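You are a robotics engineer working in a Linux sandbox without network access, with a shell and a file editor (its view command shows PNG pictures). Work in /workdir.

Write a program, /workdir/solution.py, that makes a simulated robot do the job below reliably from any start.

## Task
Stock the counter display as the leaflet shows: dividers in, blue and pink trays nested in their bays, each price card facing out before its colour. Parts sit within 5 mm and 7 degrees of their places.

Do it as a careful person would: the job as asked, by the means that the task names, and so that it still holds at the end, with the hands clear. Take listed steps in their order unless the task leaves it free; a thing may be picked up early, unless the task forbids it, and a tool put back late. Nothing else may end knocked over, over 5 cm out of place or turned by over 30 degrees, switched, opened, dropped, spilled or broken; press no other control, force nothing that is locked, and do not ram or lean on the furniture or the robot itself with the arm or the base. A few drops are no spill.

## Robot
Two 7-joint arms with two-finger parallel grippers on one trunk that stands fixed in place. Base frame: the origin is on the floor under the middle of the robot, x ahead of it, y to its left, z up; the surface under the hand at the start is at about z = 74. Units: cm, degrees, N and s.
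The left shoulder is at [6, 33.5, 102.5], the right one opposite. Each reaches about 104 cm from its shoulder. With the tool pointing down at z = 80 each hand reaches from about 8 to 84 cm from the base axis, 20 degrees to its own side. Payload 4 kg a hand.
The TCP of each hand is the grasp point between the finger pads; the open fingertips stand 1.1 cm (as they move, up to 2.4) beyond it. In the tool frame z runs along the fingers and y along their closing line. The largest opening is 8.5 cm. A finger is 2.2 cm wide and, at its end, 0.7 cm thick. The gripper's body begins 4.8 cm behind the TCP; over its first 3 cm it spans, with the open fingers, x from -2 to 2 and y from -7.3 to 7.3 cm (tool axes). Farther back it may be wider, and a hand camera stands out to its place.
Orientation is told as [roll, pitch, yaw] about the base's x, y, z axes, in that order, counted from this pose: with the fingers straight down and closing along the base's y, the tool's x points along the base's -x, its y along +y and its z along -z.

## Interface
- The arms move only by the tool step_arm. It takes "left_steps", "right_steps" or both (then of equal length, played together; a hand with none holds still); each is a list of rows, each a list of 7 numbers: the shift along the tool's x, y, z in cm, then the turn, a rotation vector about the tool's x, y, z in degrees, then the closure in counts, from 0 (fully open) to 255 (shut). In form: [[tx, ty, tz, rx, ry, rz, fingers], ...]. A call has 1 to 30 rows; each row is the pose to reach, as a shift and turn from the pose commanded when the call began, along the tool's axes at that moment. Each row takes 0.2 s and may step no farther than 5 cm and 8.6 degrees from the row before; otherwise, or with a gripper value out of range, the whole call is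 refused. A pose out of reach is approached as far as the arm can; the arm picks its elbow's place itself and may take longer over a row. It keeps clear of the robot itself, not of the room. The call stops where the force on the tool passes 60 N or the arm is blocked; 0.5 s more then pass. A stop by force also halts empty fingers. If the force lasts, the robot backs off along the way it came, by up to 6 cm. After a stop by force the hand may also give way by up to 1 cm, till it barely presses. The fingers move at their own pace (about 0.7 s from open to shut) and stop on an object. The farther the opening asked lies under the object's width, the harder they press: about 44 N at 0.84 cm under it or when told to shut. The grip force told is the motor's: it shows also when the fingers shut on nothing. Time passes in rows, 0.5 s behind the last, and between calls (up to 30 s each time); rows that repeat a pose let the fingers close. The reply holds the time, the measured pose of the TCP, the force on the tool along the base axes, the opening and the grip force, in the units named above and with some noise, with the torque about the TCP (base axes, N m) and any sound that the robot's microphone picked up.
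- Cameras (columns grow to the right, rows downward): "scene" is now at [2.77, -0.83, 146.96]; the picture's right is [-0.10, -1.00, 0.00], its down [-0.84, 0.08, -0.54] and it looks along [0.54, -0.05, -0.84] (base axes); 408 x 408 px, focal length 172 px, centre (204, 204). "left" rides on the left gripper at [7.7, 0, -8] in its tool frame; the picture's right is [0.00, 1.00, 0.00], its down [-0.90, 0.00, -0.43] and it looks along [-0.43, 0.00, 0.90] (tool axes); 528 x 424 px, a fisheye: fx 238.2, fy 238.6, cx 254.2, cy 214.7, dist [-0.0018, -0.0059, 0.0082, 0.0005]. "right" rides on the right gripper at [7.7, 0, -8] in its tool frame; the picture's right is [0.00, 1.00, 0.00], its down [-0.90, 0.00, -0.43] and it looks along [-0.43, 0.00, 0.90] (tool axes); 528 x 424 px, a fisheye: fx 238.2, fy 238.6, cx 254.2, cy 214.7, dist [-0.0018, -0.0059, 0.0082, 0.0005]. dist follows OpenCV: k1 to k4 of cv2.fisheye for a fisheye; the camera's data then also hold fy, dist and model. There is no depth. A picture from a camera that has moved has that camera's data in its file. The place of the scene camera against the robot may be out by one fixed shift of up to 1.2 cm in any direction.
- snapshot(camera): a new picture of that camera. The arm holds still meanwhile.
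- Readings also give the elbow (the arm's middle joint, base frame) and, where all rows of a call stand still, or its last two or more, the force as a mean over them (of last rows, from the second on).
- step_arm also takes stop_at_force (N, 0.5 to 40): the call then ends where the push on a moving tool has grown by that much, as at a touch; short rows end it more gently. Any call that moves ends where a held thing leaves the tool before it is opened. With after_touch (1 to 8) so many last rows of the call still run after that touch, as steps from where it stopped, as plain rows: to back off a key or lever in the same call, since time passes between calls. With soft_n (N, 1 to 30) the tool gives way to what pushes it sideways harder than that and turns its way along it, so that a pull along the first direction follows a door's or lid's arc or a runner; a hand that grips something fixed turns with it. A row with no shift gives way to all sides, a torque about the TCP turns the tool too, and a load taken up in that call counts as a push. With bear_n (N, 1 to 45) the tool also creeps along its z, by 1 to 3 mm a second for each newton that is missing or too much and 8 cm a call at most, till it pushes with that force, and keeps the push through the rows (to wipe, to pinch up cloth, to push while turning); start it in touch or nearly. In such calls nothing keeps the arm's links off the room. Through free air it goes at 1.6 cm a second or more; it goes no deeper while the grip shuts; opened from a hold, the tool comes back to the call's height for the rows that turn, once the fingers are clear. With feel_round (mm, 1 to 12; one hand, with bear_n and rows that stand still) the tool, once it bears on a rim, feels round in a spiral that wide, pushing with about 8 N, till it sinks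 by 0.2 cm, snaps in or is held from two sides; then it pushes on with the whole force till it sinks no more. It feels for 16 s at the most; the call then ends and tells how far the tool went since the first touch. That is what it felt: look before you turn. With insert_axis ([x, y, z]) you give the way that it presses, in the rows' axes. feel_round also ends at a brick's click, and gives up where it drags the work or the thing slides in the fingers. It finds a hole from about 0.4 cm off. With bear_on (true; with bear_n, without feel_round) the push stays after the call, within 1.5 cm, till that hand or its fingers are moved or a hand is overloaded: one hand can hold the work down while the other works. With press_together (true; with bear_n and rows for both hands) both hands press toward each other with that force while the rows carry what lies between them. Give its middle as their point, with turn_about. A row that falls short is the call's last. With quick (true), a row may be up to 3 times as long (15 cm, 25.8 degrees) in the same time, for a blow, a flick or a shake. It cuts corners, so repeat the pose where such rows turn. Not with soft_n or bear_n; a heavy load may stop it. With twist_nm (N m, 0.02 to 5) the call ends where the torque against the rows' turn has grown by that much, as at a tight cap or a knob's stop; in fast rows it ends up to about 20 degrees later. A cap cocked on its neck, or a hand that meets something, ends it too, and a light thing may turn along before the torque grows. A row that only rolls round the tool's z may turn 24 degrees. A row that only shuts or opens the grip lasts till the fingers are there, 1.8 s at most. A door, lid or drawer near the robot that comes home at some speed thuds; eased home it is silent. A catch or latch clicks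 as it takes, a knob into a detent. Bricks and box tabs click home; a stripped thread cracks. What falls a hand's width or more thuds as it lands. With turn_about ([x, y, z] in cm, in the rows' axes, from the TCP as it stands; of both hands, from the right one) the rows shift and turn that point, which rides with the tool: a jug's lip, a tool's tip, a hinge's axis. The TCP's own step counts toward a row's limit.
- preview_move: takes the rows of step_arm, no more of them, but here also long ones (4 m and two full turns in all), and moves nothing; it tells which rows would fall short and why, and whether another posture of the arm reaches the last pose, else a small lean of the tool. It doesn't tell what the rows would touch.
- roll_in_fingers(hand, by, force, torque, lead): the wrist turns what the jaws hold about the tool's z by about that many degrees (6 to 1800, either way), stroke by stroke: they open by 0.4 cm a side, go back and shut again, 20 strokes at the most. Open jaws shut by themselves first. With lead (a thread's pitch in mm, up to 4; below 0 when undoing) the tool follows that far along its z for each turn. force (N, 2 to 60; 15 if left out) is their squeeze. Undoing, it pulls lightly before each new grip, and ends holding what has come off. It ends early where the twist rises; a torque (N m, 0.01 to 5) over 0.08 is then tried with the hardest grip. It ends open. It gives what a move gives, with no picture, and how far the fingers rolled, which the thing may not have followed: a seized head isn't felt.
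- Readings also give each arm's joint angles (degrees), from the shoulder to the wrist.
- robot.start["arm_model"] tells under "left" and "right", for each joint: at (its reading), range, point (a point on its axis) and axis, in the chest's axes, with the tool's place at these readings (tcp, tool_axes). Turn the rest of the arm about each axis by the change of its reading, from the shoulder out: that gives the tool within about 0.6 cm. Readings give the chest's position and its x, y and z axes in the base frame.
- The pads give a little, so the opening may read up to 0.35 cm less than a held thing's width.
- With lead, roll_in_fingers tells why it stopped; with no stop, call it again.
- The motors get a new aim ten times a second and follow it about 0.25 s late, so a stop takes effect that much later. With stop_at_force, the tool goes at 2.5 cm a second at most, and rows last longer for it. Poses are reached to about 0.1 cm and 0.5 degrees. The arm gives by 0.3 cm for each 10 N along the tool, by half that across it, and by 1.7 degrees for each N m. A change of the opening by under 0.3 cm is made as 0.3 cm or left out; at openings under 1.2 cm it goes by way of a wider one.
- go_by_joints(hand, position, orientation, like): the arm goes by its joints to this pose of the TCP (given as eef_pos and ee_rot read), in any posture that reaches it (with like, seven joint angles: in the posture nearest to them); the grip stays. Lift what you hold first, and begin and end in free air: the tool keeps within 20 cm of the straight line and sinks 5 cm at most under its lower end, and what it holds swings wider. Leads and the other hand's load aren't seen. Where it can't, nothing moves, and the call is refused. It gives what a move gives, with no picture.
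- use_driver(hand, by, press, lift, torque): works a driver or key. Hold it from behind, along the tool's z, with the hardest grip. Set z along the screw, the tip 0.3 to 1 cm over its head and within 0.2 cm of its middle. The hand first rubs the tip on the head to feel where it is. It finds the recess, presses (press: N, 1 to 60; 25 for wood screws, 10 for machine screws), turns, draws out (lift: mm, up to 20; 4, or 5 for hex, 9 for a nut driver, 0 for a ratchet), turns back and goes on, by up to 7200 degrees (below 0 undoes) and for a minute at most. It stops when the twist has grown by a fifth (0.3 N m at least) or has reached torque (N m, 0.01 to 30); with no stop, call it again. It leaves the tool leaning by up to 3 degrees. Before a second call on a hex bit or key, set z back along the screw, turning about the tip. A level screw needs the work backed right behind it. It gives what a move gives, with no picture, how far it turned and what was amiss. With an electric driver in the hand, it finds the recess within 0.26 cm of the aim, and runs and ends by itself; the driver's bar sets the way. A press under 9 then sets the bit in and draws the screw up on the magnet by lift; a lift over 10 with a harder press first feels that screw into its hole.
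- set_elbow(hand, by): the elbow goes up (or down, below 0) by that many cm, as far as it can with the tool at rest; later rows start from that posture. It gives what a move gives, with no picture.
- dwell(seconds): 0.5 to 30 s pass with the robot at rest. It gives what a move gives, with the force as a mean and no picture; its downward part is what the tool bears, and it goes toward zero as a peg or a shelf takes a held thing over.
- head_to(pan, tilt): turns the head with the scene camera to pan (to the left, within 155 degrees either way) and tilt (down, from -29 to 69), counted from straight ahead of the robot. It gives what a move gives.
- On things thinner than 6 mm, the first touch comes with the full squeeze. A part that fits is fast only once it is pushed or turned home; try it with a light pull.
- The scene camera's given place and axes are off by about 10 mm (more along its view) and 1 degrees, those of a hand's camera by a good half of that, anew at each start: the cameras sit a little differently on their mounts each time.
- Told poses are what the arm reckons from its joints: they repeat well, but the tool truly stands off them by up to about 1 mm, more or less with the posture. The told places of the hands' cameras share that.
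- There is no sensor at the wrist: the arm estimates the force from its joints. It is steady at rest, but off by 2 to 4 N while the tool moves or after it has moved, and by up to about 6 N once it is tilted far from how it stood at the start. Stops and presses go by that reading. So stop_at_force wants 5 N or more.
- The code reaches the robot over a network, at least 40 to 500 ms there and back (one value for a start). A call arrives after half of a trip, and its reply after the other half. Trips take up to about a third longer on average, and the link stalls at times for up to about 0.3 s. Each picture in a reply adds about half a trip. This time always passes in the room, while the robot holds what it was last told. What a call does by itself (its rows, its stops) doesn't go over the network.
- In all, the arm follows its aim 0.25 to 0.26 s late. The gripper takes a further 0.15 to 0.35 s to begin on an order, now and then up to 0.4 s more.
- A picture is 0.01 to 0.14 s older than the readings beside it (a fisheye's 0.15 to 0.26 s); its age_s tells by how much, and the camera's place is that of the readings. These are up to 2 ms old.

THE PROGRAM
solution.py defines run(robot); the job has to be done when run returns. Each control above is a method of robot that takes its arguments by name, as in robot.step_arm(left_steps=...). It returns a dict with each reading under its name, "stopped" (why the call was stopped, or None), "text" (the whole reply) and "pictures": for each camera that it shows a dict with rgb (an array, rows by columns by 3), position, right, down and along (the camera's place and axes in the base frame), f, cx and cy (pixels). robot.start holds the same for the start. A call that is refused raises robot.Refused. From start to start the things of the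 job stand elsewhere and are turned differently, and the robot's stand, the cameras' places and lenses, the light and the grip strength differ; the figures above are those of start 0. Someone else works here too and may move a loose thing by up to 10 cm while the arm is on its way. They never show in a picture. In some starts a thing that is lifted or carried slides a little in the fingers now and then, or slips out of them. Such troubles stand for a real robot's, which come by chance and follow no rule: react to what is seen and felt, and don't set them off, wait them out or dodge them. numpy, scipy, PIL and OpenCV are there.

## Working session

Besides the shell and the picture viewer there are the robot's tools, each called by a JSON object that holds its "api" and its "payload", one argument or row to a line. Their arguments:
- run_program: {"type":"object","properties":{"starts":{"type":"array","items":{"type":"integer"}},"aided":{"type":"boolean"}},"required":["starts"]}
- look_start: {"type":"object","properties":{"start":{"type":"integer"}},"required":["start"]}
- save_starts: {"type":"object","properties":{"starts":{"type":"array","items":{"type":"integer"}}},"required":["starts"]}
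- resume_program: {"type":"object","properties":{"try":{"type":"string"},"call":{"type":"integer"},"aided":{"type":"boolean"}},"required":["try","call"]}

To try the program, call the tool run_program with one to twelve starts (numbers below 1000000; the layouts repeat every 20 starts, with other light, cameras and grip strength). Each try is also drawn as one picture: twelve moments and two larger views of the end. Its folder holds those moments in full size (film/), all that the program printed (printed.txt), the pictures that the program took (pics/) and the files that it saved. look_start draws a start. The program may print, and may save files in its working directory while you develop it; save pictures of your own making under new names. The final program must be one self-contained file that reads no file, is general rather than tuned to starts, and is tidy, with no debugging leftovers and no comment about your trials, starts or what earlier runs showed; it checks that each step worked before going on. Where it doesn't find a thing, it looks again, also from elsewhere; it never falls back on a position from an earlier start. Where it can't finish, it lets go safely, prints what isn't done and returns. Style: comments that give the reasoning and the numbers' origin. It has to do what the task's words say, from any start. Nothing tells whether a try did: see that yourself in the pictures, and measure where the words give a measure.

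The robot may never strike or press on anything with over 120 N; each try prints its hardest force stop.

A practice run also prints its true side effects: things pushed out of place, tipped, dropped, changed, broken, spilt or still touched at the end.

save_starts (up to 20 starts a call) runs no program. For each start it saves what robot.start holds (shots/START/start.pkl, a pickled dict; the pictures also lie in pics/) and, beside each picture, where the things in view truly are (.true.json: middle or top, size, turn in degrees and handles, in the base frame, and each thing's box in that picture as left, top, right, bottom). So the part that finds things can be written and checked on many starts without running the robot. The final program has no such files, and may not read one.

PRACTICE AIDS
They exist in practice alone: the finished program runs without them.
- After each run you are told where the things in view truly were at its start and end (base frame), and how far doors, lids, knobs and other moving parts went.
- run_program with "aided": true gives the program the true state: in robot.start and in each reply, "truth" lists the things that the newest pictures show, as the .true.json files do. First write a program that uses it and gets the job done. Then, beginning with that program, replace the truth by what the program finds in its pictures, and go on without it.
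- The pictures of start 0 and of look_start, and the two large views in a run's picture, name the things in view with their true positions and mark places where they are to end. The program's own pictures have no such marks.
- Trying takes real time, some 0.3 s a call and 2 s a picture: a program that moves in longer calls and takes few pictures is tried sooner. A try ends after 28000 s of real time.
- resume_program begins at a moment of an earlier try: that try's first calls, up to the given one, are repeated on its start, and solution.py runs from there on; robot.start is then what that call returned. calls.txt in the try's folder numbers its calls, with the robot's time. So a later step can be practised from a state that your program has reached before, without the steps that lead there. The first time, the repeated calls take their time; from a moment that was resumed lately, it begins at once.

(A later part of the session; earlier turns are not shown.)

```bash
cd /workdir && cat src/a_geometry.py src/c_models.py src/e_arm.py
```

```text
"""Stocks the counter display as the leaflet shows: three dividers, blue and pink trays by turns, two price cards.

The things are found by their colours in pictures of the hand cameras and measured by fitting models of their edges.
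The places leave only 1.5 to 3 mm, less than the cameras' told poses are off. So the cameras' mounts are calibrated on
the display, and each held part is fitted together with the display, in the same pictures, just over its seat.
Every part is checked by sight once it is let go. After anything amiss (a slip, a thing that has been moved, a slot
that was missed) the hand is emptied, the spot is looked over, and the work goes on from what is seen there.
"""
import itertools

import cv2
import numpy as np
from numpy.lib.stride_tricks import sliding_window_view
from scipy.ndimage import gaussian_filter1d, maximum_filter, minimum_filter
from scipy.sparse.csgraph import dijkstra
from scipy.spatial import ConvexHull
from scipy.spatial.transform import Rotation
from scipy.stats import qmc

inv = np.linalg.inv
norm = np.linalg.norm


# ---------------------------------------------------------------- poses (4 x 4 matrices; cm and degrees)

def pose(xyz=(0, 0, 0), turn=(0, 0, 0)):
    """The pose with this origin and this rotation vector."""
    T = np.eye(4)
    T[:3, :3] = Rotation.from_rotvec(np.asarray(turn, float), degrees=True).as_matrix()
    T[:3, 3] = xyz
    return T


def flat(x, y, z, yaw=0.0):
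    return pose((x, y, z), (0, 0, yaw))


def shifted(T, by):
    """T moved along the base's axes."""
    return pose(by) @ T


def raised(T, height):
    return shifted(T, (0, 0, height))


def six(T):
    """Shift and rotation vector of a pose."""
    return np.r_[T[:3, 3], Rotation.from_matrix(T[:3, :3]).as_rotvec(degrees=True)]


def apply(T, points):
    return np.asarray(points, float) @ T[:3, :3].T + T[:3, 3]


def carried(poses, points):
    """The points at each of the poses (poses x points x 3)."""
    return np.einsum("nij,mj->nmi", poses[:, :3, :3], points) + poses[:, None, :3, 3]


def bearing(v):
    return np.degrees(np.arctan2(v[1], v[0]))


def heading(T):
    return bearing(T[:, 0])


def wrap(angle, period=360.0):
    return (angle + period / 2) % period - period / 2


def unit(v):
    return v / (norm(v, axis=-1, keepdims=True) + 1e-12)


DOWN = np.diag([-1.0, 1.0, -1.0, 1.0])      # the tool's axes at orientation [0, 0, 0]


# ---------------------------------------------------------------- the things (sizes measured in close-up pictures)

DECK, RAIL = 2.2, 3.4       # heights of the display's deck and of its slotted rails
SLOTS = (-12.8, 0.0, 12.8)
BAYS = {"blue": 6.4, "pink": -6.4}      # the leaflet has blue on the left, as seen from the front
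CHANNEL_X, CHANNEL_FLOOR, CHANNEL_TOP = -10.06, 0.6, 2.76       # where the cards stand
NEST = 0.6                  # rise from one nested tray to the next


def display_shape():
    """Origin under the middle of the deck, x toward the header."""
    wall, rail, channel = (165, 163, 158), (105, 105, 108), (75, 75, 78)
    width = (-14.5, 14.5)
    header = box((9.6, 9.85), width, (0, 10), wall)
    solids = [box((-9.6, 9.6), width, (0, DECK), TINTS["grey"]), box((-9.85, -9.6), width, (0, RAIL), wall), header,
              box((9.58, 9.6), (-14.3, 14.3), (7.1, 9.9), TINTS["green"])]
    ends = [-14.5, *(y + side * 0.35 for y in SLOTS for side in (-1, 1)), 14.5]
    solids += [box(xs, ys, (DECK, RAIL), rail) for xs in ((-9.6, -8.5), (8.5, 9.6)) for ys in zip(ends[::2], ends[1::2])]
    for y in BAYS.values():
        solids.append(box((-10.45, -9.85), (y - 2.5, y + 2.5), (0.2, 1.03), channel))
        for side in (-1, 1):
            solids += [box((-10.3, -9.85), (y + side * 3.13, y + side * 3.31), (0.2, CHANNEL_TOP), channel),
                       box((-10.45, -10.3), (y + side * 2.5, y + side * 3.31), (0.2, CHANNEL_TOP), channel)]
    return Shape(solids, 0.6, [box((-10.45, 9.85), width, (0, RAIL), wall), header])


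def divider_shape():
    """Origin under the middle of the foot, x along the plate."""
    outline = (9.45, 0), (9.45, 4), (9.15, 4.7), (8.45, 5)
    plate = Solid([(side * x, y, z) for side in (-1, 1) for y in (-0.15, 0.15) for x, z in outline], (205, 203, 198))
    return Shape([plate, box((-7.5, 7.5), (-0.9, 0.9), (0, 0.2), (170, 168, 162))], 0.45)


def tray_shape(tint):
    """Origin under the middle of the floor, x along the tray. The walls slope by 28 degrees up to a bead."""
    colour = np.array(TINTS[tint])
    solids = [box((-5.8, 5.8), (-3.36, 3.36), (0, 0.15), colour)]
    ring = [(1, 1), (-1, 1), (-1, -1), (1, -1)]
    for pair in zip(ring, ring[1:] + ring[:1]):
        solids += [Solid([(sx * (x - d), sy * (y - d), z) for sx, sy in pair for d in (0, 0.2)
                          for x, y, z in ((5.8, 3.36, 0), (7.7, 5.2, 3.6))], colour),
                   Solid([(sx * (7.75 - d), sy * (5.25 - d), z) for sx, sy in pair for d in (0, 0.3) for z in (3.4, 3.7)],
                         1.1 * colour)]
    outline = (5.8, 3.36, 0), (7.8, 5.3, 3.4), (7.8, 5.3, 3.7)
    return Shape(solids, 0.6, [Solid([(sx * x, sy * y, z) for sx, sy in ring for x, y, z in outline], colour)])


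def card_shape(tint):
    """Origin in the middle of the lower edge; the printed face looks along -x and is cream below a coloured band."""
    body = box((-0.08, 0.08), (-2.85, 2.85), (0, 4.6), 1.1 * np.array(TINTS[tint]))
    return Shape([body], 0.25, paint=[box((-0.09, -0.08), (-2.85, 2.85), (0, 3.24), (230, 218, 195))])


def block_shape():
    """The wooden stand of the cards, with two slots across x."""
    wood, width = TINTS["wood"], (-3.75, 3.75)
    ribs = [box((x + side * 0.16, x + side * 1.35), width, (0.8, 2), wood) for x in (-2.5, 2.5) for side in (-1, 1)]
    return Shape([box((-3.85, 3.85), width, (0, 0.8), wood), *ribs], 0.5, [box((-3.85, 3.85), width, (0, 2), wood)])


def table_shape():
    """The table, which stands in a corner of the room. Origin at the top's free corner, at the front left."""
    top, floor = ((0, 70), (-140, 0)), box((-200, 70), (-140, 200), (-75, -74), (190, 165, 145))
    walls = [box((-60, 90), (-170, -138), (0, 99), UNKNOWN), box((72, 90), (-170, 30), (0, 99), UNKNOWN)]
    return Shape([box(*top, (-2.5, -0.1), TINTS["table"])], 2.0, [box(*top, (-74, 0), UNKNOWN), *walls], [floor, *walls])


DISPLAY, BLOCK, TOP = display_shape(), block_shape(), table_shape()
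LEAFLET = Shape([Solid([(x + d, y, z) for d in (0, 0.3) for y in (-21, 21) for x, z in ((-4, 0), (9.7, 26.4))],
                       (190, 186, 175))], 1.0)      # an A3 board that leans back by 28 degrees
CARTON = Shape([box((-7.5, 7.5), (-15, 9.5), (0, 13), UNKNOWN)], 3.0)       # oversize: it is only placed by its colour
STAND = Shape([box((-10, 15.5), (-45.5, 45.5), (70, 74), (60, 60, 65))], 50.0)      # the plate that bears the arms


def gripper_shape(opening):
    """What the gripper hides from its own camera, in the tool frame. The tips draw back as the fingers open."""
    inner, tip = opening / 2, np.interp(opening, (0, 4, 8.5), (2.5, 2.3, 1.3))
    solids = [box((-3.8, 3.8), (-3.8, 3.8), (-9, -6.0), UNKNOWN)]
    for side in (-1, 1):
        pad = [(inner - 0.1, tip), (inner + 0.9, tip), (inner + 1.5, tip - 0.7), (inner + 1.5, tip - 4), (inner - 0.1, tip - 4)]
        links = [(inner, tip - 3.9), (inner + 3.1, tip - 4.1), (7.0, -6.8), (1, -8), (0.5 * inner, tip - 6.5)]
        solids += [Solid([(x, side * y, z) for x in (-half, half) for y, z in outline], UNKNOWN)
                   for outline, half in ((pad, 1.2), (links, 1.5))]
    return Shape(solids, 3.0)


# ---------------------------------------------------------------- arms

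class Trouble(Exception):
    """A step did not go as planned."""


class NoWay(Trouble):
    """No path to a pose is both clear and within reach; nothing has moved."""


# The hand camera's told place in the tool frame; it looks 25.5 degrees toward the fingers.
CAMERA = pose((7.7, 0, -8)) @ pose(turn=(0, -25.5, 0)) @ pose(turn=(0, 0, 90))
UPPER_ARM, FOREARM, WRIST = 42.1, 31.4, 31.0       # link lengths from the arm model; WRIST is joint 6 to the TCP
SPAN = UPPER_ARM + FOREARM                         # shoulder to wrist of the straight arm
HIGH = 108.0                                       # the hands pass over everything here; the leaflet's top is at 100.5
# Paths keep a little inside the joints' ends. Joint 3 also stays under 90 degrees and joint 6 keeps its sign:
# otherwise shoulder or wrist flip over, and the arm is left jammed against its ends.
JOINT_RANGE = np.array([(-150, 150), (-60, 120), (-85, 85), (6, 143), (-165, 165), (8, 115), (-172, 172)]).T


def tool_pose(xyz, yaw, lean=0.0):
    """Tool pose with the fingers down, turned by yaw, then leant so that the camera looks farther ahead."""
    return flat(*xyz, yaw) @ pose(turn=(0, -lean, 0)) @ DOWN


def aimed(target, distance, yaw, lean):
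    """Tool pose that puts the target on the camera's axis at this distance."""
    T = tool_pose((0, 0, 0), yaw, lean)
    return shifted(T, np.asarray(target) - apply(T @ CAMERA, (0, 0, distance)))


def yaw_and_tilt(T):
    """Splits the tool's orientation into a turn about the vertical and a tilt in the turned axes."""
    axis = np.cross([0, 0, -1], T[:3, 2])
    tilt = unit(axis) * np.degrees(np.arctan2(norm(axis), -T[2, 2]))
    yaw = heading(pose(turn=-tilt) @ T @ DOWN)
    return yaw, apply(flat(0, 0, 0, -yaw), tilt)


def line(start, goal, step=3.5, turn_step=8.0, spin=0, bow=(0, 0, 0)):
    """Rows from one pose to another, eased at both ends. A held thing that is level at both ends stays level.

    `spin` adds a full turn about the vertical and `bow` bends the line by that much at its middle.
    """
    (yaw0, tilt0), (yaw1, tilt1) = yaw_and_tilt(start), yaw_and_tilt(goal)
    turn, shift = wrap(yaw1 - yaw0) + spin, goal[:3, 3] - start[:3, 3]
    steps = max((norm(shift) + 2 * norm(bow)) / step, (abs(turn) + norm(tilt1 - tilt0)) / turn_step, 0.1)
    t = np.linspace(0, 1, 1 + int(np.ceil(1.3 * steps)))[1:, None]
    t -= 0.28 * np.sin(2 * np.pi * t) / (2 * np.pi)
    path = np.tile(np.eye(4), (len(t), 1, 1))
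    path[:, :3, 3] = start[:3, 3] + t * shift + 4 * t * (1 - t) * bow
    path[:, :3, :3] = (Rotation.from_rotvec((yaw0 + t * turn) * [0, 0, 1], degrees=True)
                       * Rotation.from_rotvec(tilt0 + t * (tilt1 - tilt0), degrees=True)).as_matrix()
    return path @ DOWN


def hand_spheres(opening):
    """Rows of x, y, z and radius that cover the hand in the tool frame, from the fingertips up to the wrist."""
    inner, tip = opening / 2, np.interp(opening, (0, 4, 8.5), (2.4, 2.2, 1.1))
    finger = [(x, inner + r, tip - back, r) for x in (-0.7, 0.7) for back, r in ((0.35, 0.4), (1.3, 0.65), (2.8, 0.65))]
    side = np.array([*finger, (0, inner + 2.1, tip - 4.9, 1.3), (0, 5.6, -6.6, 1.5), (5, 2.5, -15.5, 3)])
    middle = [(8.3, 0, -9.7, 2.4), (-4.2, 0, -9.9, 2.8), (0, 0, -9, 4), *((0, 0, -z, 4.8) for z in (14, 20, 26, WRIST))]
    return np.vstack([side, side * [1, -1, 1, 1], middle])


class Arm:
    def __init__(self, robot, name):
        self.robot, self.name = robot, name
        self.side = 1 if name == "left" else -1
        self.shoulder = np.array([6.0, 33.5 * self.side, 102.5])
        self.mount = np.eye(4)      # the camera's true place against its told one
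        self.asked = 8.5            # the opening sent with each row
        model, chest = robot.start["arm_model"][name], robot.start["chest position"]
        self.zero, self.axes, self.pivots = np.array(model["at"]), unit(np.array(model["axis"])), np.add(model["point"], chest)
        self.zero_tool = pose(np.add(model["tcp"], chest))
        self.zero_tool[:3, :3] = np.transpose(model["tool_axes"])
        self.twists = np.zeros((7, 4, 4))
        self.twists[:, :3, :3] = np.cross(np.eye(3), self.axes[:, None])
        self.twists[:, :3, 3] = np.cross(self.pivots, self.axes)
        self.read(robot.start)
        self.sent = self.tool       # the pose last commanded, which the rows count from

    def read(self, reply):
        self.tool = pose(reply[self.name + "_eef_pos"])
        self.tool[:3, :3] = Rotation.from_euler("xyz", reply[self.name + "_ee_rot"], degrees=True).as_matrix()
        self.tool = self.tool @ DOWN
        self.opening = reply[self.name + "_opening"]
        self.joints = np.array(reply[self.name + "_joint angles"])
        self.elbow = np.array(reply[self.name + "_elbow"])
        self.stopped = reply.get("stopped")

    def high_elbows(self, poses):
        """The wrist, and the elbow at its highest, for these tool poses."""
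        wrist = poses[:, :3, 3] - WRIST * poses[:, :3, 2]
        span = norm(wrist - self.shoulder, axis=1, keepdims=True)
        along = (wrist - self.shoulder) / span
        rise = np.arccos(np.clip((span ** 2 + UPPER_ARM ** 2 - FOREARM ** 2) / (2 * UPPER_ARM * span), -1, 1))
        up = unit([0, 0, 1] - along[:, 2:] * along)
        return wrist, self.shoulder + UPPER_ARM * (np.cos(rise) * along + np.sin(rise) * up)

    def strain(self, poses):
        """A quick cost that grows as poses near the arm's limits, with a high elbow; infinite if out of reach.

        Joint 4 folds to a span of 25 cm; `bend` is joint 6 and `twist` is joint 7.
        """
        poses = np.asarray(poses)
        wrist, elbow = self.high_elbows(poses)
        x, y, z = np.einsum("nij,ni->jn", poses[:, :3, :3], wrist - elbow)
        span, bend, twist = norm(wrist - self.shoulder, axis=1), *np.degrees(np.arctan2([np.hypot(x, y), abs(y)], [z, x]))
        spare = np.array([SPAN - span.max(), span.min() - 25, (118 - bend.max()) / 5])
        if spare.min() < 0:
            return np.inf
        return (2 / (spare + 0.05)).sum() + max(0, 25 - bend.min()) / 6 + max(0, twist.max() - 145) / 15

    def follow(self, joints, poses):
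        """Predicts a path: the joints at its end, the elbow along it and a cost. None if it leaves the joints' range.

        The arm takes the least joint motion that moves the tool as asked; so reckoned, the joints come out within 2 degrees.
        """
        low, high = np.minimum(JOINT_RANGE[0], joints - 1), np.maximum(JOINT_RANGE[1], joints + 1)
        spare, elbows = np.inf, []
        for T in poses:
            angles = np.radians(joints - self.zero)[:, None, None]
            turns = np.eye(4) + np.sin(angles) * self.twists + (1 - np.cos(angles)) * self.twists @ self.twists
            links = np.array(list(itertools.accumulate(turns, np.matmul)))
            tool = links[-1] @ self.zero_tool
            axes, pivots = (np.einsum("nij,nj->ni", links[:, :3, :3], each) for each in (self.axes, self.pivots))
            J = np.hstack([np.cross(axes, tool[:3, 3] - pivots - links[:, :3, 3]), axes]).T
            error = np.r_[T[:3, 3] - tool[:3, 3], np.cross(tool[:3, :3].T, T[:3, :3].T).sum(0) / 2]
            joints = joints + np.degrees(J.T @ np.linalg.solve(J @ J.T + 1e-6 * np.eye(6), error))
            spare = np.minimum(spare, np.minimum(joints - low, high - joints))
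            if spare.min() < 0:
                return None
            elbows.append(pivots[3] + links[3, :3, 3])
        return joints, np.array(elbows), (15 / (spare + 3)).sum()

    def rows(self, poses):
        """The poses as rows. Their rotation vectors run on past half a turn, or the wrist would be wound back."""
        closure = np.interp(self.asked, (0, 0.8, 1.9, 5.2, 8.5), (255, 230, 200, 100, 0))       # as measured
        rows = [np.zeros(7)]
        for T in poses:
            row = six(inv(self.sent) @ T)
            turns = row[3:] + 360 * np.arange(-2, 3)[:, None] * unit(row[3:])
            rows.append(np.r_[row[:3], turns[norm(turns - rows[-1][3:6], axis=1).argmin()], closure])
        return {self.name + "_steps": np.array(rows[1:]).tolist()}

    def reaches(self, poses):
        """Asks the robot whether the arm would get through these poses, from where it is now."""
        try:
            return "every row is in reach" in self.robot.preview_move(**self.rows(poses))["text"]
        except self.robot.Refused:
            return False

    def drawn_in(self, T, slack=1.7):
        """T, moved toward the shoulder on its level if it is out of reach."""
        out = T[:3, 3] - WRIST * T[:3, 2] - self.shoulder
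        excess = max(0.0, norm(out[:2]) - np.sqrt((SPAN - slack) ** 2 - out[2] ** 2))
        return shifted(T, -excess * unit(out * [1, 1, 0]))

    def spheres(self, poses, opening, elbows=None):
        """Centres (poses x spheres x 3) and radii of spheres that cover the hand and the forearm."""
        hand = hand_spheres(opening)
        wrist, elbow = self.high_elbows(poses)
        forearm = wrist[:, None] + np.linspace(0.2, 1, 5)[:, None] * ((elbow if elbows is None else elbows) - wrist)[:, None]
        return np.hstack([carried(poses, hand[:, :3]), forearm]), np.r_[hand[:, 3], [5.5] * 5]

    def play(self, poses, hold=0, **options):
        """Runs through tool poses, 30 to a call. False if the arm was stopped or fell short."""
        poses = [*poses, *[poses[-1]] * hold]
        for first in range(0, len(poses), 30):
            batch = poses[first:first + 30]
            try:
                reply = self.robot.step_arm(**self.rows(batch), **options)
            except self.robot.Refused as refusal:
                raise Trouble("a move was refused: %s" % refusal)
            self.read(reply)
            if reply["stopped"] or "out of reach" in reply["text"]:
                self.sent = self.tool
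                return False
            # The pose reached scatters by 0.7 mm and 0.3 degrees about the commanded one, so small misses count in part.
            miss = six(inv(batch[-1]) @ self.tool)
            self.sent = batch[-1] @ pose(0.3 * miss[:3], 0.3 * miss[3:]) if norm(miss[:3]) < 0.25 else self.tool
        return True

    def move(self, goal, step=3.5, hold=0, **options):
        return self.play(line(self.sent, goal, step), hold, **options)

    def grip(self, opening):
        self.asked = opening
        self.play([self.sent], hold=3)

    def raise_elbow(self):
        """The elbow drifts sideways from move to move; 0.6 cm under its top it has swung by about 12 degrees."""
        if self.high_elbows(self.tool[None])[1][0, 2] - self.elbow[2] > 0.6:
            try:
                self.read(self.robot.set_elbow(hand=self.name, by=30))
            except self.robot.Refused:
                pass        # ways are planned from the joints as they stand

    def wound(self, limit):
        """Whether the shoulder is turned by over `limit` degrees, or the wrist turned over: few ways are then open."""
        return abs(self.joints[[0, 2]]).max() > limit or self.joints[5] < 0

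    def unwind(self, T):
        """Lifts the hand clear and takes the arm by its joints to a resting pose, in a plain posture with a high elbow."""
        self.move(raised(self.sent, max(0.0, HIGH - self.sent[2, 3])))
        try:
            self.read(self.robot.go_by_joints(hand=self.name, position=T[:3, 3].tolist(), like=[-30, 0, 0, 100, 0, 80, 95],
                                              orientation=[0, 0, float(yaw_and_tilt(T)[0])]))
        except self.robot.Refused:
            return      # ways are planned from the joints as they stand
        self.sent = self.tool

    def holds(self):
        """The fingers read 0.17 cm on a card, 0.26 on a divider, 0.4 on a tray's rim and 0 on nothing."""
        return self.asked == 0 and 0.07 < self.opening < 0.8

    def track(self, load, grasp):
        """After a move, takes the load's pose along and checks that the fingers still hold it."""
        load.T = self.tool @ inv(grasp)
        if not self.holds():
            raise Trouble("the %s slipped out of the fingers" % load.name)

    def gripper(self):
        return Body(gripper_shape(self.opening), self.tool)

    def look(self):
        view = View(self.robot.snapshot(camera=self.name)["pictures"][self.name], self)
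        view.hiding = [self.gripper()]
        return view
```

```bash
cd /workdir && cat src/b_vision.py src/d_search.py
```

```text
# ---------------------------------------------------------------- models and their fit to pictures

# Colours of level faces in the pictures, averaged over different lights.
TINTS = {"table": (98, 82, 70), "grey": (152, 150, 145), "blue": (116, 160, 177), "pink": (202, 138, 150),
         "green": (70, 110, 82), "wood": (135, 105, 76)}
UNKNOWN = (np.nan,) * 3      # colour of solids that only hide things


class Solid:
    """A convex, evenly coloured piece of a model."""

    def __init__(self, corners, colour):
        self.corners, self.colour = np.array(corners, float), np.array(colour, float)
        planes = ConvexHull(self.corners).equations
        self.planes = planes[np.unique(planes.round(5) + 0.0, axis=0, return_index=True)[1]]
        self.centre = self.corners.mean(0)
        self.radius = norm(self.corners - self.centre, axis=1).max()

    def edges(self):
        on = abs(self.corners @ self.planes[:, :3].T + self.planes[:, 3]) < 1e-4
        return [self.corners[[i, j]] for i, j in itertools.combinations(range(len(on)), 2) if (on[i] & on[j]).sum() > 1]


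def box(xs, ys, zs, colour):
    return Solid(list(itertools.product(xs, ys, zs)), colour)


def edge_samples(solids, spacing):
    """Points spaced along the solids' edges, and the edges' directions there."""
    samples = {}
    for a, b in (edge for solid in solids for edge in solid.edges()):
        count = int(norm(b - a) / spacing + 0.5)
        for k in range(count):
            point = a + (b - a) * (k + 0.5) / count
            samples[tuple(point.round(2))] = (point, unit(b - a))
    return np.array(list(samples.values())).transpose(1, 0, 2)


class Shape:
    """Solids for matching with pictures, coarser hulls for keeping clear of things, and paint that only gives colour."""

    def __init__(self, solids, spacing, hulls=None, paint=()):
        self.solids, self.hulls = [*solids, *paint], hulls or solids
        self.points, self.tangents = edge_samples(solids, spacing)
        self.outline = np.vstack([edge_samples(self.hulls, 2.0)[0], *(hull.corners for hull in self.hulls)])
        self.middle = (self.outline.min(0) + self.outline.max(0)) / 2


class Body:
    """A shape at a pose."""
    count = itertools.count(1)

    def __init__(self, shape, T, name=""):
        self.shape, self.T, self.name, self.number = shape, T, name, next(Body.count)

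    def middle(self):
        return apply(self.T, self.shape.middle)

    def miss(self, goal):
        """How far it is from a pose: cm at its middle, and degrees."""
        return norm(self.middle() - apply(goal, self.shape.middle)), norm(six(inv(goal) @ self.T)[3:])


def cast(bodies, origin, rays):
    """Distance to the first solid along each ray, its colour there and a number for that face (0 for the table).

    Upright faces get about 60 % of the light.
    """
    depth, face = np.full(len(rays), np.inf), np.zeros(len(rays), int)
    colour = np.full((len(rays), 3), TINTS["table"], float)
    for body in bodies:
        start, local = apply(inv(body.T), origin), rays @ body.T[:3, :3]
        for number, solid in enumerate(body.shape.solids):
            to = solid.centre - start
            ahead = local @ to
            near = np.flatnonzero((to @ to - ahead ** 2 < solid.radius ** 2) & (ahead > -solid.radius))
            if not len(near):
                continue
            slope = local[near] @ solid.planes[:, :3].T + 1e-12
            t = -(solid.planes[:, :3] @ start + solid.planes[:, 3]) / slope
            entering = np.where(slope < 0, t, -np.inf)
            enter = entering.max(1)
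            hit = (enter < np.where(slope > 0, t, np.inf).min(1)) & (enter > 0) & (enter < depth[near])
            up, plane = solid.planes[:, :3] @ body.T[2, :3], entering[hit].argmax(1)
            depth[near[hit]], face[near[hit]] = enter[hit], (body.number * 100 + number) * 100 + plane
            colour[near[hit]] = np.outer(0.6 + 0.4 * up[plane], solid.colour)
    return depth, colour, face


class View:
    """A picture with its camera. `hiding` holds the bodies of the robot that are in its way."""

    def __init__(self, picture, arm=None):
        self.rgb = picture["rgb"].astype(np.float32)
        self.focal = np.array([picture["f"], picture.get("fy", picture["f"])])
        self.centre = np.array([picture["cx"], picture["cy"]])
        self.lens = picture.get("dist")
        self.told = pose(picture["position"])
        axes = np.array([picture["right"], picture["down"], picture["along"]]).T
        self.told[:3, :3] = Rotation.from_matrix(axes).as_matrix()
        self.arm, self.hiding, self.tints, self.light = arm, [], None, {}
        self.T = self.told @ arm.mount if arm else self.told

    def bent(self, angle):
        return angle * np.polyval([*self.lens[::-1], 1], angle ** 2)

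    def project(self, points):
        p = apply(inv(self.T), points)
        off = norm(p[..., :2], axis=-1, keepdims=True) + 1e-12
        angle = np.minimum(np.arctan2(off, p[..., 2:]), 1.4)
        return self.centre + self.focal * p[..., :2] / off * (np.tan(angle) if self.lens is None else self.bent(angle))

    def rays(self, pixels):
        p = (pixels - self.centre) / self.focal
        off = norm(p, axis=-1, keepdims=True) + 1e-12
        angle = np.arctan(off) if self.lens is None else off * off / self.bent(off)
        return np.concatenate([np.sin(angle) * p / off, np.cos(angle)], -1) @ self.T[:3, :3].T

    def shows(self, pixels, margin=3):
        """Which pixels lie in the picture; a fisheye's image circle is 250 px in radius."""
        inside = ((pixels > margin) & (pixels < np.array(self.rgb.shape[1::-1]) - 1 - margin)).all(-1)
        return inside if self.lens is None else inside & (norm(pixels - self.centre, axis=-1) < 246 - margin)

    def grid(self, step):
        return np.stack(np.meshgrid(*(np.arange(0, n, step) + (step - 1) / 2 for n in self.rgb.shape[1::-1])), -1)

    def learn_light(self, bodies, scene, margin=0.0):
        """Notes how bright the larger faces round the bodies are: upright ones vary by a factor of two with the lamps.

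        Only pixels that lie `margin` px inside a face count, since the models may still be that far off.
        """
        outline = self.project(np.vstack([apply(body.T, body.shape.outline) for body in bodies]))
        low, high = np.clip([outline.min(0) - 15, outline.max(0) + 15], [0, 0], self.rgb.shape[1::-1])
        step = max(3.0, np.sqrt(np.prod(high - low) / 4000))
        pixels = np.stack(np.meshgrid(*(np.arange(a, b + 1, step) for a, b in zip(low, high))), -1)
        _, colour, face = cast([*scene, *self.hiding], self.T[:3, 3], self.rays(pixels.reshape(-1, 2)))
        face, size = face.reshape(pixels.shape[:2]), 1 + 2 * round(max(margin, 0) / step)
        ratio = sample(self.rgb, pixels).sum(-1) / colour.sum(1).reshape(face.shape)
        usable = self.shows(pixels) & np.isfinite(ratio)
        inner = usable & (minimum_filter(face, size) == maximum_filter(face, size))
        self.light = {number: np.clip(np.median(ratio[inner & (face == number)]) / np.median(ratio[usable]), 0.5, 1.6)
                      for number, count in zip(*np.unique(face[inner], return_counts=True)) if count > 5}

    def colours(self, scene, pixels):
        """The colours that the models predict at these pixels."""
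        _, colour, face = cast(scene, self.T[:3, 3], self.rays(pixels.reshape(-1, 2)))
        numbers, which = np.unique(face, return_inverse=True)
        light = np.array([self.light.get(number, 1.0) for number in numbers])[which]
        return (colour * light[:, None]).reshape(*pixels.shape[:-1], 3)


def sample(image, pixels):
    pixels = pixels.astype(np.float32)
    return cv2.remap(image, pixels[..., 0], pixels[..., 1], cv2.INTER_LINEAR, borderMode=cv2.BORDER_REPLICATE)


class Matches:
    """For each edge point of a body that a view should show: how well the picture fits at each shift across the edge.

    The colours across the edge are predicted by casting rays at the models, so close parallel edges (a plate is
    3 px thick) are matched as one pattern. Slopes of colour are compared, which makes the light's level irrelevant.
    """

    def __init__(self, view, body, scene, reach):
        self.view, self.body = view, body
        scene, eye = [body, *(other for other in scene if other is not body), *view.hiding], view.T[:3, 3]
        points, tangents = apply(body.T, body.shape.points), body.shape.tangents @ body.T[:3, :3].T
        pixels = view.project(points)
        along = (view.project(points + 0.01 * tangents) - pixels) / 0.01
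        distance = norm(points - eye, axis=1)
        keep = view.shows(pixels, 6) & (norm(along, axis=1) * distance > 0.3 * view.focal[0])
        keep[keep] = cast(scene, eye, unit(points[keep] - eye))[0] > distance[keep] - 0.05
        self.index = np.flatnonzero(keep)
        points, pixels, along = points[keep], pixels[keep], unit(along[keep])
        across = along[:, ::-1] * [1, -1]

        pitch = 0.5 if reach <= 5 else 1.0                          # px between the samples of a profile
        offsets = (np.arange(-11, 11) + 0.5) * pitch
        model = view.colours(scene, pixels[:, None] + offsets[:, None] * across[:, None])
        keep = norm(np.diff(model, axis=1)[:, 10], axis=1) > 12     # an edge needs contrast, and known colours
        keep &= np.isfinite(model).all((1, 2))
        self.index, self.points = self.index[keep], points[keep]
        pixels, along, across, model = pixels[keep], along[keep], across[keep], model[keep]

        extra = int(reach / pitch)
        self.shifts = np.arange(-extra, extra + 1) * pitch
        self.score = np.zeros((len(pixels), len(self.shifts)))
        self.gradient = np.stack([((view.project(self.points + 0.01 * axis) - pixels) * across).sum(1) / 0.01
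                                  for axis in np.eye(3)], 1)        # px across the edge for each cm
        if not len(pixels):
            return
        offsets = (np.arange(-11 - extra, 11 + extra) + 0.5) * pitch
        line = pixels[:, None] + offsets[:, None] * across[:, None]
        seen = np.mean([sample(view.rgb, line + k * along[:, None]) for k in (-2, -1, 0, 1, 2)], axis=0)
        seen = gaussian_filter1d(np.diff(seen, axis=1), 1.0 if pitch < 1 else 1.5, axis=1)
        model = gaussian_filter1d(np.diff(model, axis=1), 2.0, axis=1, mode="constant")
        window = np.exp(-0.5 * (np.arange(-10, 11) / 4.5) ** 2)
        seen = sliding_window_view(seen, 21, axis=1)
        model_power = np.einsum("nwc,w->n", model ** 2, window)[:, None]
        seen_power = np.einsum("nscw,w->ns", seen ** 2, window)
        floor = 0.02 * model_power + 4.0                            # keeps grain and faint texture from scoring
        self.score = np.einsum("nscw,nwc,w->ns", seen, model, window) / np.sqrt(model_power * (seen_power + floor))

    def nearest(self, expected, spread):
        """Shift and score of the best peak near the expected shifts."""
        left, middle, right = self.score[:, :-2], self.score[:, 1:-1], self.score[:, 2:]
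        peak = (middle >= left) & (middle > right) & (middle > 0.5)
        shifts = self.shifts[1:-1] + (self.shifts[1] - self.shifts[0]) * np.where(
            peak, 0.5 * (right - left) / (2 * middle - left - right + 1e-9), 0)
        merit = peak * middle * np.exp(-0.5 * ((shifts - expected[:, None]) / spread) ** 2)
        best = np.arange(len(merit)), merit.argmax(1)
        return shifts[best], (peak * middle)[best]

    def agreeing(self):
        """Which of the edge points the picture shows where the model has them."""
        shift, score = self.nearest(np.zeros(len(self.score)), 1.5)
        return (abs(shift) < 1.2) & (score > 0.55)


class Free:
    """Six unknowns of a fit: bodies or views shift and turn together by them, in one frame or each in its own.

    sigma (3 x cm, 3 x degrees) says how far that is likely to be.
    """

    def __init__(self, sigma, things, frame=None):
        self.sigma, self.things = np.array(sigma, float), things
        self.frames = [thing.T if frame is None else frame for thing in things]
        self.value = np.zeros(6)

    def slopes(self, matches):
        for thing, frame in zip(self.things, self.frames):
            if thing is matches.view or thing is matches.body:
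                lever = np.cross(matches.points - frame[:3, 3], matches.gradient)
                slopes = np.hstack([matches.gradient @ frame[:3, :3], np.radians(lever @ frame[:3, :3])])
                return slopes if thing is matches.body else -slopes
        return np.zeros((len(matches.points), 6))

    def step(self, by):
        self.value = self.value + by
        for thing, frame in zip(self.things, self.frames):
            thing.T = frame @ pose(by[:3], by[3:]) @ inv(frame) @ thing.T


SPREAD = 2 * qmc.Halton(6, scramble=False).random(25)[1:] - 1       # evenly spread guesses for six unknowns
RANDOM = np.random.default_rng(0)


def evolve(merit, crowd, rounds):
    """Differential evolution: improves a crowd of guesses (rows of numbers) and returns it, the best first."""
    merits, count = merit(crowd), len(crowd)
    for _ in range(rounds):
        leaders = crowd[RANDOM.choice(np.argsort(-merits)[:count // 5], count)]
        first, second = crowd[RANDOM.integers(count, size=(2, count))]
        trials = crowd + RANDOM.uniform(0.2, 0.9, (count, 1)) * (leaders - crowd + first - second)
        gains = merit(trials) - merits
        crowd, merits = np.where(gains[:, None] > 0, trials, crowd), merits + gains.clip(0)
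    return crowd[np.argsort(-merits)]


def best_overall(matches, J, sigma, so_far):
    """The change of the unknowns that suits the most edge points, sought over their whole range.

    Going only to the nearest edges would catch on the wrong one of several parallel edges.
    """
    change, shifts, thin = np.zeros(len(sigma)), matches[0].shifts, 1 + len(J) // 1500
    scores, J = np.vstack([m.score for m in matches])[::thin].clip(0) ** 3, J[::thin]
    loose = norm(J * sigma, axis=0) > 0.5 * np.sqrt(len(J))         # the others move the edges by under half a pixel
    if not loose.any():
        return change
    crowd, slopes = 1.3 * RANDOM.normal(size=(25 * loose.sum(), loose.sum())), (J * sigma)[:, loose].T
    for blur in (2.5, 1.5, 0.8):
        profiles = np.pad(gaussian_filter1d(scores, blur, axis=1) * np.hypot(blur, 1), ((0, 0), (1, 1)))

        def merit(guesses):
            at = np.clip(guesses @ slopes - shifts[0] + 1.5, 0, len(shifts) + 1).astype(int)
            return profiles[np.arange(len(J)), at].mean(1) - 0.003 * ((guesses + (so_far / sigma)[loose]) ** 2).sum(1)

        crowd = evolve(merit, crowd, 20)
    change[loose] = crowd[0] * sigma[loose]
    return change


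def fit(views, bodies, scene, unknowns, reaches=(10, 4, 3)):
    """Moves the unknowns till the bodies' edges lie on those in the pictures; each round searches `reach` px."""
    sigma = np.concatenate([free.sigma for free in unknowns])
    scene = [*bodies, *(body for body in scene if body not in bodies)]
    for reach in reaches if views else ():
        for view in views:
            view.learn_light(bodies[:1], scene, 0.4 * (reach - 4))
        matches = [Matches(view, body, scene, reach) for view in views for body in bodies]
        slopes = [np.hstack([free.slopes(m) for free in unknowns]) for m in matches]
        J, so_far = np.vstack(slopes), np.concatenate([free.value for free in unknowns])
        change = best_overall(matches, J, sigma, so_far) if reach > 5 else np.zeros(len(sigma))
        for spread in np.geomspace(min(reach, 4), min(reach, 4) / 4, 6):
            shift, score = np.hstack([m.nearest(s @ change, spread) for m, s in zip(matches, slopes)])
            weight = 2.0 * score ** 4 / (1 + (2 * (shift - J @ change) / spread) ** 2) ** 2 / max(1.0, spread) ** 2
            normal = J.T @ (weight[:, None] * J) + np.diag(sigma ** -2)
            change = np.linalg.solve(normal, J.T @ (weight * shift) - so_far / sigma ** 2)
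        for free, by in zip(unknowns, change.reshape(-1, 6)):
            free.step(by)


def agreement(views, body, scene):
    """The share of the body's visible edge points that the pictures confirm."""
    found = [point for view in views for point in Matches(view, body, scene, 3).agreeing()]
    return sum(found) / max(len(found), 8)


# ---------------------------------------------------------------- finding things by their colour

CELL = 0.4      # cm per cell of the maps of the table
TABLE = 74.0    # its nominal height
TABLE_AREA = ((12, 108), (-80, 72))


def chroma(rgb):
    rgb = np.asarray(rgb, np.float32) + 2
    return np.log(rgb[..., [0, 2]] / rgb[..., [1]])


def tint_shares(view):
    """For each tint, how much each pixel has of it; and which pixels count (not the robot's own hand)."""
    pixels = view.grid(4)
    hidden = np.isfinite(cast(view.hiding, view.T[:3, 3], view.rays(pixels.reshape(-1, 2)))[0])
    free = cv2.resize((view.shows(pixels) & ~hidden.reshape(pixels.shape[:2])).astype(np.float32), view.rgb.shape[1::-1])
    smooth = cv2.GaussianBlur(view.rgb, (0, 0), 0.7)
    # The bare table is darker than the things on it, so the commonest darker colour tells the picture's colour cast.
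    spots = view.project(np.stack(np.meshgrid(np.arange(36, 80), np.arange(-60, 60), TABLE), -1)[:, :, 0])
    seen = np.vstack([TINTS["table"], sample(smooth, spots)[view.shows(spots) & (sample(free, spots) > 0.9)]])
    bare = chroma(seen[seen.sum(1) <= np.median(seen.sum(1))])
    brown = np.median(bare, axis=0)
    for _ in range(6):
        weight = np.exp(-0.5 * ((bare - brown) ** 2).sum(1) / 0.05 ** 2) + 1e-9
        brown = weight @ bare / weight.sum()
    colours = chroma(smooth) + chroma(TINTS["table"]) - brown
    nearness = {name: np.exp(-norm(colours - chroma(tint), axis=-1) / 0.03) for name, tint in TINTS.items()}
    total = sum(nearness.values())
    nearness["any"] = total - nearness["table"]
    return {name: (free * near / total).astype(np.float32) for name, near in nearness.items()}, free


def tint_map(views, tint, points):
    """How surely each point lies in a thing of this tint: all views that show the point must show the tint there."""
    share, count = np.zeros(points.shape[:2]), np.zeros(points.shape[:2])
    for view in views:
        view.tints = view.tints or tint_shares(view)
        pixels = view.project(points)
        weight = view.shows(pixels) * unit(view.T[:3, 3] - points)[..., 2] ** 2     # steep views are seldom blocked
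        share += weight * sample(view.tints[0][tint], pixels)
        count += weight * sample(view.tints[1], pixels)
    return ((share / (count + 0.05)) ** 3).astype(np.float32)


def candidates(views, patches, table, yaws, area=TABLE_AREA, sides=((1, 0), (0, -1), (0, 1), (-1, 0))):
    """Level poses, best first, at which the patches show their tints and the strips beside them do not.

    A patch is a level rectangle about the thing's origin: (tint, height, half length in x, half length in y).
    """
    xs, ys = (np.arange(*span, CELL) for span in area)
    maps = [tint_map(views, tint, np.stack(np.meshgrid(xs, ys, table + height, indexing="ij"), -1)[:, :, 0])
            for tint, height, *_ in patches]
    best, best_yaw = np.full((len(xs), len(ys)), -1.0), np.zeros((len(xs), len(ys)))
    for yaw in yaws:
        score = 0
        for tints, (_, _, *halves) in zip(maps, patches):
            size = int((norm(halves) + 2.5) / CELL)
            local = np.stack(np.mgrid[-size:size + 1, -size:size + 1], -1) * CELL @ flat(0, 0, 0, yaw)[:2, :2]

            def mean(middle, extent):
                kernel = np.clip(0.5 + (extent - abs(local - middle)).min(-1) / CELL, 0, 1)
                return cv2.filter2D(tints, -1, kernel / kernel.sum(), borderType=cv2.BORDER_REPLICATE)

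            strips = [mean(np.multiply(side, np.add(halves, 1.1)), np.where(side, 0.5, halves)) for side in sides]
            score += mean(0, np.array(halves)) - 0.5 * (np.max(strips, 0) + np.mean(strips, 0))
        best_yaw[score > best] = yaw
        best = np.maximum(best, score)
    best = (best / len(patches)).astype(np.float32)
    peaks = np.argwhere((best == cv2.dilate(best, np.ones((9, 9)))) & (best > 0.08))
    peaks = peaks[np.argsort(-best[tuple(peaks.T)])]
    return [(best[i, j], flat(xs[i], ys[j], table, best_yaw[i, j])) for i, j in peaks]


def hue(rgb):
    """A colour as three numbers. Brightness counts little, since lamps and shadows change it."""
    return np.concatenate([chroma(rgb), 0.15 * np.log(rgb.sum(-1, keepdims=True) + 6)], -1)


def strangeness(view, shape, scene):
    """Two maps at half size: how much more a pixel looks like the shape than like the scene, and the scene's depth."""
    pixels, scene = view.grid(2), [*scene, *view.hiding]
    depth = cast(scene, view.T[:3, 3], view.rays(pixels.reshape(-1, 2)))[0].reshape(pixels.shape[:2])
    known, seen = hue(view.colours(scene, pixels)), hue(sample(cv2.blur(view.rgb, (2, 2)), pixels))
    usable = view.shows(pixels) & np.isfinite(known).all(-1) & (depth < 80)
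    seen -= np.median((seen - known)[usable], axis=0)
    own = np.min([norm(seen - hue(solid.colour), axis=-1) for solid in shape.solids], axis=0)
    gain = np.where(usable, np.tanh((norm(seen - known, axis=-1) - own) / 0.06), 0)
    return gain.astype(np.float32), np.minimum(depth, 999).astype(np.float32)


def tumbled(views, shape, scene, point):
    """The pose, in any attitude and within 16 cm of a point on the table, that covers most of what the scene lacks."""
    maps = [strangeness(view, shape, scene) for view in views]
    sizes = np.array([ConvexHull(solid.corners).area for solid in shape.solids])
    plates = RANDOM.choice(shape.solids, 150, p=sizes / sizes.sum())
    inside = [RANDOM.dirichlet([1 / len(each.corners)] * len(each.corners)) @ each.corners - shape.middle for each in plates]
    normals = [np.linalg.svd(each.corners - each.centre)[2][2] for each in plates]

    def cover(points, normals=None):
        gains = []
        for view, (gain, depth) in zip(views, maps):
            pixels, rays = (view.project(points) - 0.5) / 2, points - view.T[:3, 3]
            hidden = norm(rays, axis=-1) > sample(depth, pixels) + 0.3
            area = 1 if normals is None else 0.15 + abs((unit(rays) * normals).sum(-1))     # a plate covers little edge-on
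            gains.append(np.where(hidden, -0.1, sample(gain, pixels)) * area)
        return np.mean(gains, axis=0)

    def merit(rows):
        turns = Rotation.from_rotvec(rows[:, 3:], degrees=True).as_matrix().transpose(0, 2, 1)
        return cover(inside @ turns + rows[:, None, :3], normals @ turns).mean(1)

    cloud = point + RANDOM.uniform((-16, -16, 0), (16, 16, 8), (200, 200, 3))
    weight = cover(cloud).ravel().clip(0.01) ** 4
    middles = RANDOM.choice(cloud.reshape(-1, 3), 200, p=weight / weight.sum())
    best = evolve(merit, np.hstack([middles, RANDOM.uniform(-130, 130, (200, 3))]), 100)[0]
    return pose(best[:3], best[3:]) @ pose(-shape.middle)
```

```bash
cd /workdir && cat t90.py mkexp.py tr.sh lg.sh stress.py; ./tr.sh 060 2>/dev/null | head -5; ls runs/060_start622 runs/060_start623; cat runs/060_start622/printed.txt | head -40
```

```text
import sys
args=sys.argv[1:];sys.argv=sys.argv[:1]
from mock import *
def mstate(run,call):
    S=pickle.load(open(f'runs/{run}/states.pkl','rb'))[call]
    r=Robot(int(run.split('start')[1])%20);job=Job(r);r.job=job
    K={k.name:k for k in job.kinds};shapes=dict(display=DISPLAY,table=TOP,stand=STAND,leaflet=LEAFLET,carton=CARTON,block=BLOCK)
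    for name,T,pl,cur,lost in S['bodies']:
        b=Part(K[name],T) if name in K else Body(shapes[name],T,name)
        if pl: b.place=job.places[pl-1]
        if not lost: job.bodies.append(b)
    job.display,job.top=job.bodies[:2];job.table=S['table']
    job.review=lambda *a:job.rest_both();job.faces_out=lambda *a:True;job.head_lead=lambda *a:1;job.look=lambda arm:None;job.refit=lambda *a:1.0;job.measure=lambda *a:None
    job.rest_both()
    return job,job.places[S['place']]
if __name__=='__main__':
    run='057_start613';calls=[c for c in pickle.load(open(f'runs/{run}/states.pkl','rb')) if c>290]
    for call in calls[0],calls[2]:
        job,place=mstate(run,call);d=job.loose(place.kind)[0];print(call,six(d.T),[ (b.name,b.T[:2,3]) for b in job.bodies if b.name in('leaflet','display')])
        for arm in job.arms[:1]:
            for i,g in enumerate(d.kind.grasps):
                P=job.taking(g,d.T)
                if P[1][2,2]<-0.8: print(i,P[1][:3,3],'strain',arm.strain(P),[round(arm.strain([T]),1) for T in P],'gap',job.hand_gaps(arm,P[:2],g.opening,[d]))
        print(len(list(job.takings(d,d.T))),len(job.free_spots(d)),job.shunt(d,None),job.rake(d))
"usage: mkexp.py RUN CALL 'DROPS' [n_places] [grasp index]; builds solution.py that resumes RUN at CALL"
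import sys,pickle,base64,os,subprocess,numpy as np
run,call,drops=sys.argv[1],int(sys.argv[2]),sys.argv[3];n=int(sys.argv[4]) if sys.argv[4:] else 12
subprocess.run(['./build.sh','dev'])
code='\nDROPS[:] = %s\n'%drops
if run!='-':
    if os.path.exists(f'runs/{run}/states.pkl'): S=pickle.load(open(f'runs/{run}/states.pkl','rb'))[call]
    else:
        m=[m for m in pickle.load(open(f'runs/{run}/measures.pkl','rb')) if m['call']<=call][-1];D,M=pickle.load(open(f'runs/{run}/cal.pkl','rb'))
        B=[[nm,T,pl,num==m['part'],False] for nm,num,T,pl in m['bodies']];k=sum(bool(b[2]) for b in B)
        S=dict(action='advance',table=D[2,3],mounts=[M['left'],M['right']],asked=[8.5,8.5],arm=None,home=None,bodies=B)
        if m['call']==call or m['play'][3]==3:
            for b in B:
                if b[3]: b[2],b[3]=k+1,False
            k+=1
        S['place']=k
        if sys.argv[5:]: S.update(action='recover',slip=sys.argv[5].split(','))
    s0=pickle.load(open('shots/0/start.pkl','rb'));S['model']={k:s0[k] for k in('arm_model','chest position')}
    code+='''
import base64 as _b
def _run(robot):
    S = _pickle.loads(_b.b64decode(%r)); _state["calls"] = %d
    robot.start = {**S["model"], **robot.dwell(seconds=0.5)}
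    job = Job(robot); K = {k.name: k for k in job.kinds}
    shapes = dict(display=DISPLAY, table=TOP, stand=STAND, leaflet=LEAFLET, carton=CARTON, block=BLOCK)
    for name, T, pl, cur, lost in S["bodies"]:
        b = Part(K[name], T) if name in K else Body(shapes[name], T, name)
        if pl: b.place = job.places[pl - 1]
        if cur: job.part = b
        (job.lost if lost else job.bodies).append(b)
    job.display, job.top = job.bodies[:2]; job.table, job.home, job.opening = S["table"], S["home"], 2.4
    for a, m, o in zip(job.arms, S["mounts"], S["asked"]):
        a.mount, a.asked = m, o
        if a.name == S["arm"]: job.arm = a
    place = job.places[S["place"]]
    if "slip" in S:
        job.arm = job.arms[S["slip"][0] == "right"]; job.arm.asked = 0
        job.part = job.part or job.loose(place.kind)[0]; job.part.T = job.arm.tool @ inv(place.kind.grasps[int(S["slip"][1])].tool)
    try:
        if S["action"] == "recover": job.recover(place)
        for place in job.places[S["place"]:][:%d]:
            if not job.filled(place): job.stock(place)
    except Trouble as t: print("Stopping:", t)
    for arm in job.arms: job.withdraw(arm)
    print("filled", sum(map(job.filled, job.places)))
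'''%(base64.b64encode(pickle.dumps(S)),call,n)
open('solution.py','a').write(code)
#!/bin/bash
# troubles, relocations and poor measurements of a run
for d in runs/$1_*; do echo "== $d"; grep -E "RAISED|located|slide_tray|overview|fits ([2-9]|[0-9][0-9])|share 0\.[0-5][0-9]/" $d/log.txt | grep -v -E "(shift_part|measure) RAISED|^  0 " | sed -E 's/ +/ /g; s/carry_out RAISED Trouble//' | cut -c1-${W:-150}; grep -c "choose stroke" $d/log.txt | grep -v '^0'; done
#!/bin/bash
# usage: lg.sh RUN [extra filter] -> condensed logs
for d in runs/$1_*; do echo "== $d"; grep -v -E "preview|not workable|as much as|shift True|refit|faces_out|calibrate|overview${2:+|$2}" $d/log.txt | cut -c1-${W:-200}; done


# ---- practice only: drops of my own, to test the recovery
_rng = np.random.default_rng(0); _dropped = set()
_carry_out = Job.carry_out
def _stress(s, move):
    DROPS.clear()
    word = move.part.name.split()[-1]
    if move.place in s.places and id(move.place) not in _dropped and _rng.random() < CHANCE[word]:
        _dropped.add(id(move.place))
        k = int(_rng.choice([1, 1, 2, 2, 2, 3, 4]))
        DROPS.append((word, k, _rng.uniform(0.5 if k == 1 else 0.05, 0.9))); log("will drop", DROPS)
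    return _carry_out(s, move)
Job.carry_out = _stress
_logged_run = run
def run(robot):
    global _rng
    _rng = np.random.default_rng(int(robot.start["pictures"]["scene"]["rgb"].sum()))
    _logged_run(robot)
CHANCE = dict(divider=0.5, tray=0.2, card=0.5)
== runs/060_start620
114 196 ('the divider slipped out of the fingers')
139 257 located divider [57.09 -9.5 77.65] up [-0.11 0.99 -0.12] 
291 533 ('the pink tray slipped out of the fingers')
317 595 located pink tray [ 60.22 -13.28 78.67] up [-0.1 0.01 0.99] 
runs/060_start622:
cal.pkl
calls.txt
film
film.png
log.txt
measures.pkl
pics
printed.txt
solution.py
states.pkl
trace.pkl

runs/060_start623:
cal.pkl
calls.txt
film
film.png
log.txt
measures.pkl
pics
printed.txt
solution.py
states.pkl
trace.pkl
the divider slipped out of the fingers; looking again
the divider slipped out of the fingers; looking again
the divider does not go into its place; looking again
the divider does not go into its place; looking again
the divider does not go into its place; looking again
the divider does not go into its place; looking again
the divider does not go into its place; looking again
the divider does not go into its place; looking again
the divider does not go into its place; looking again
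the divider does not go into its place; looking again
Stopping: no divider could be put in
Not done: divider, divider, blue tray, pink tray, blue tray, pink tray, blue tray, pink tray, blue tray, blue card, pink card
```

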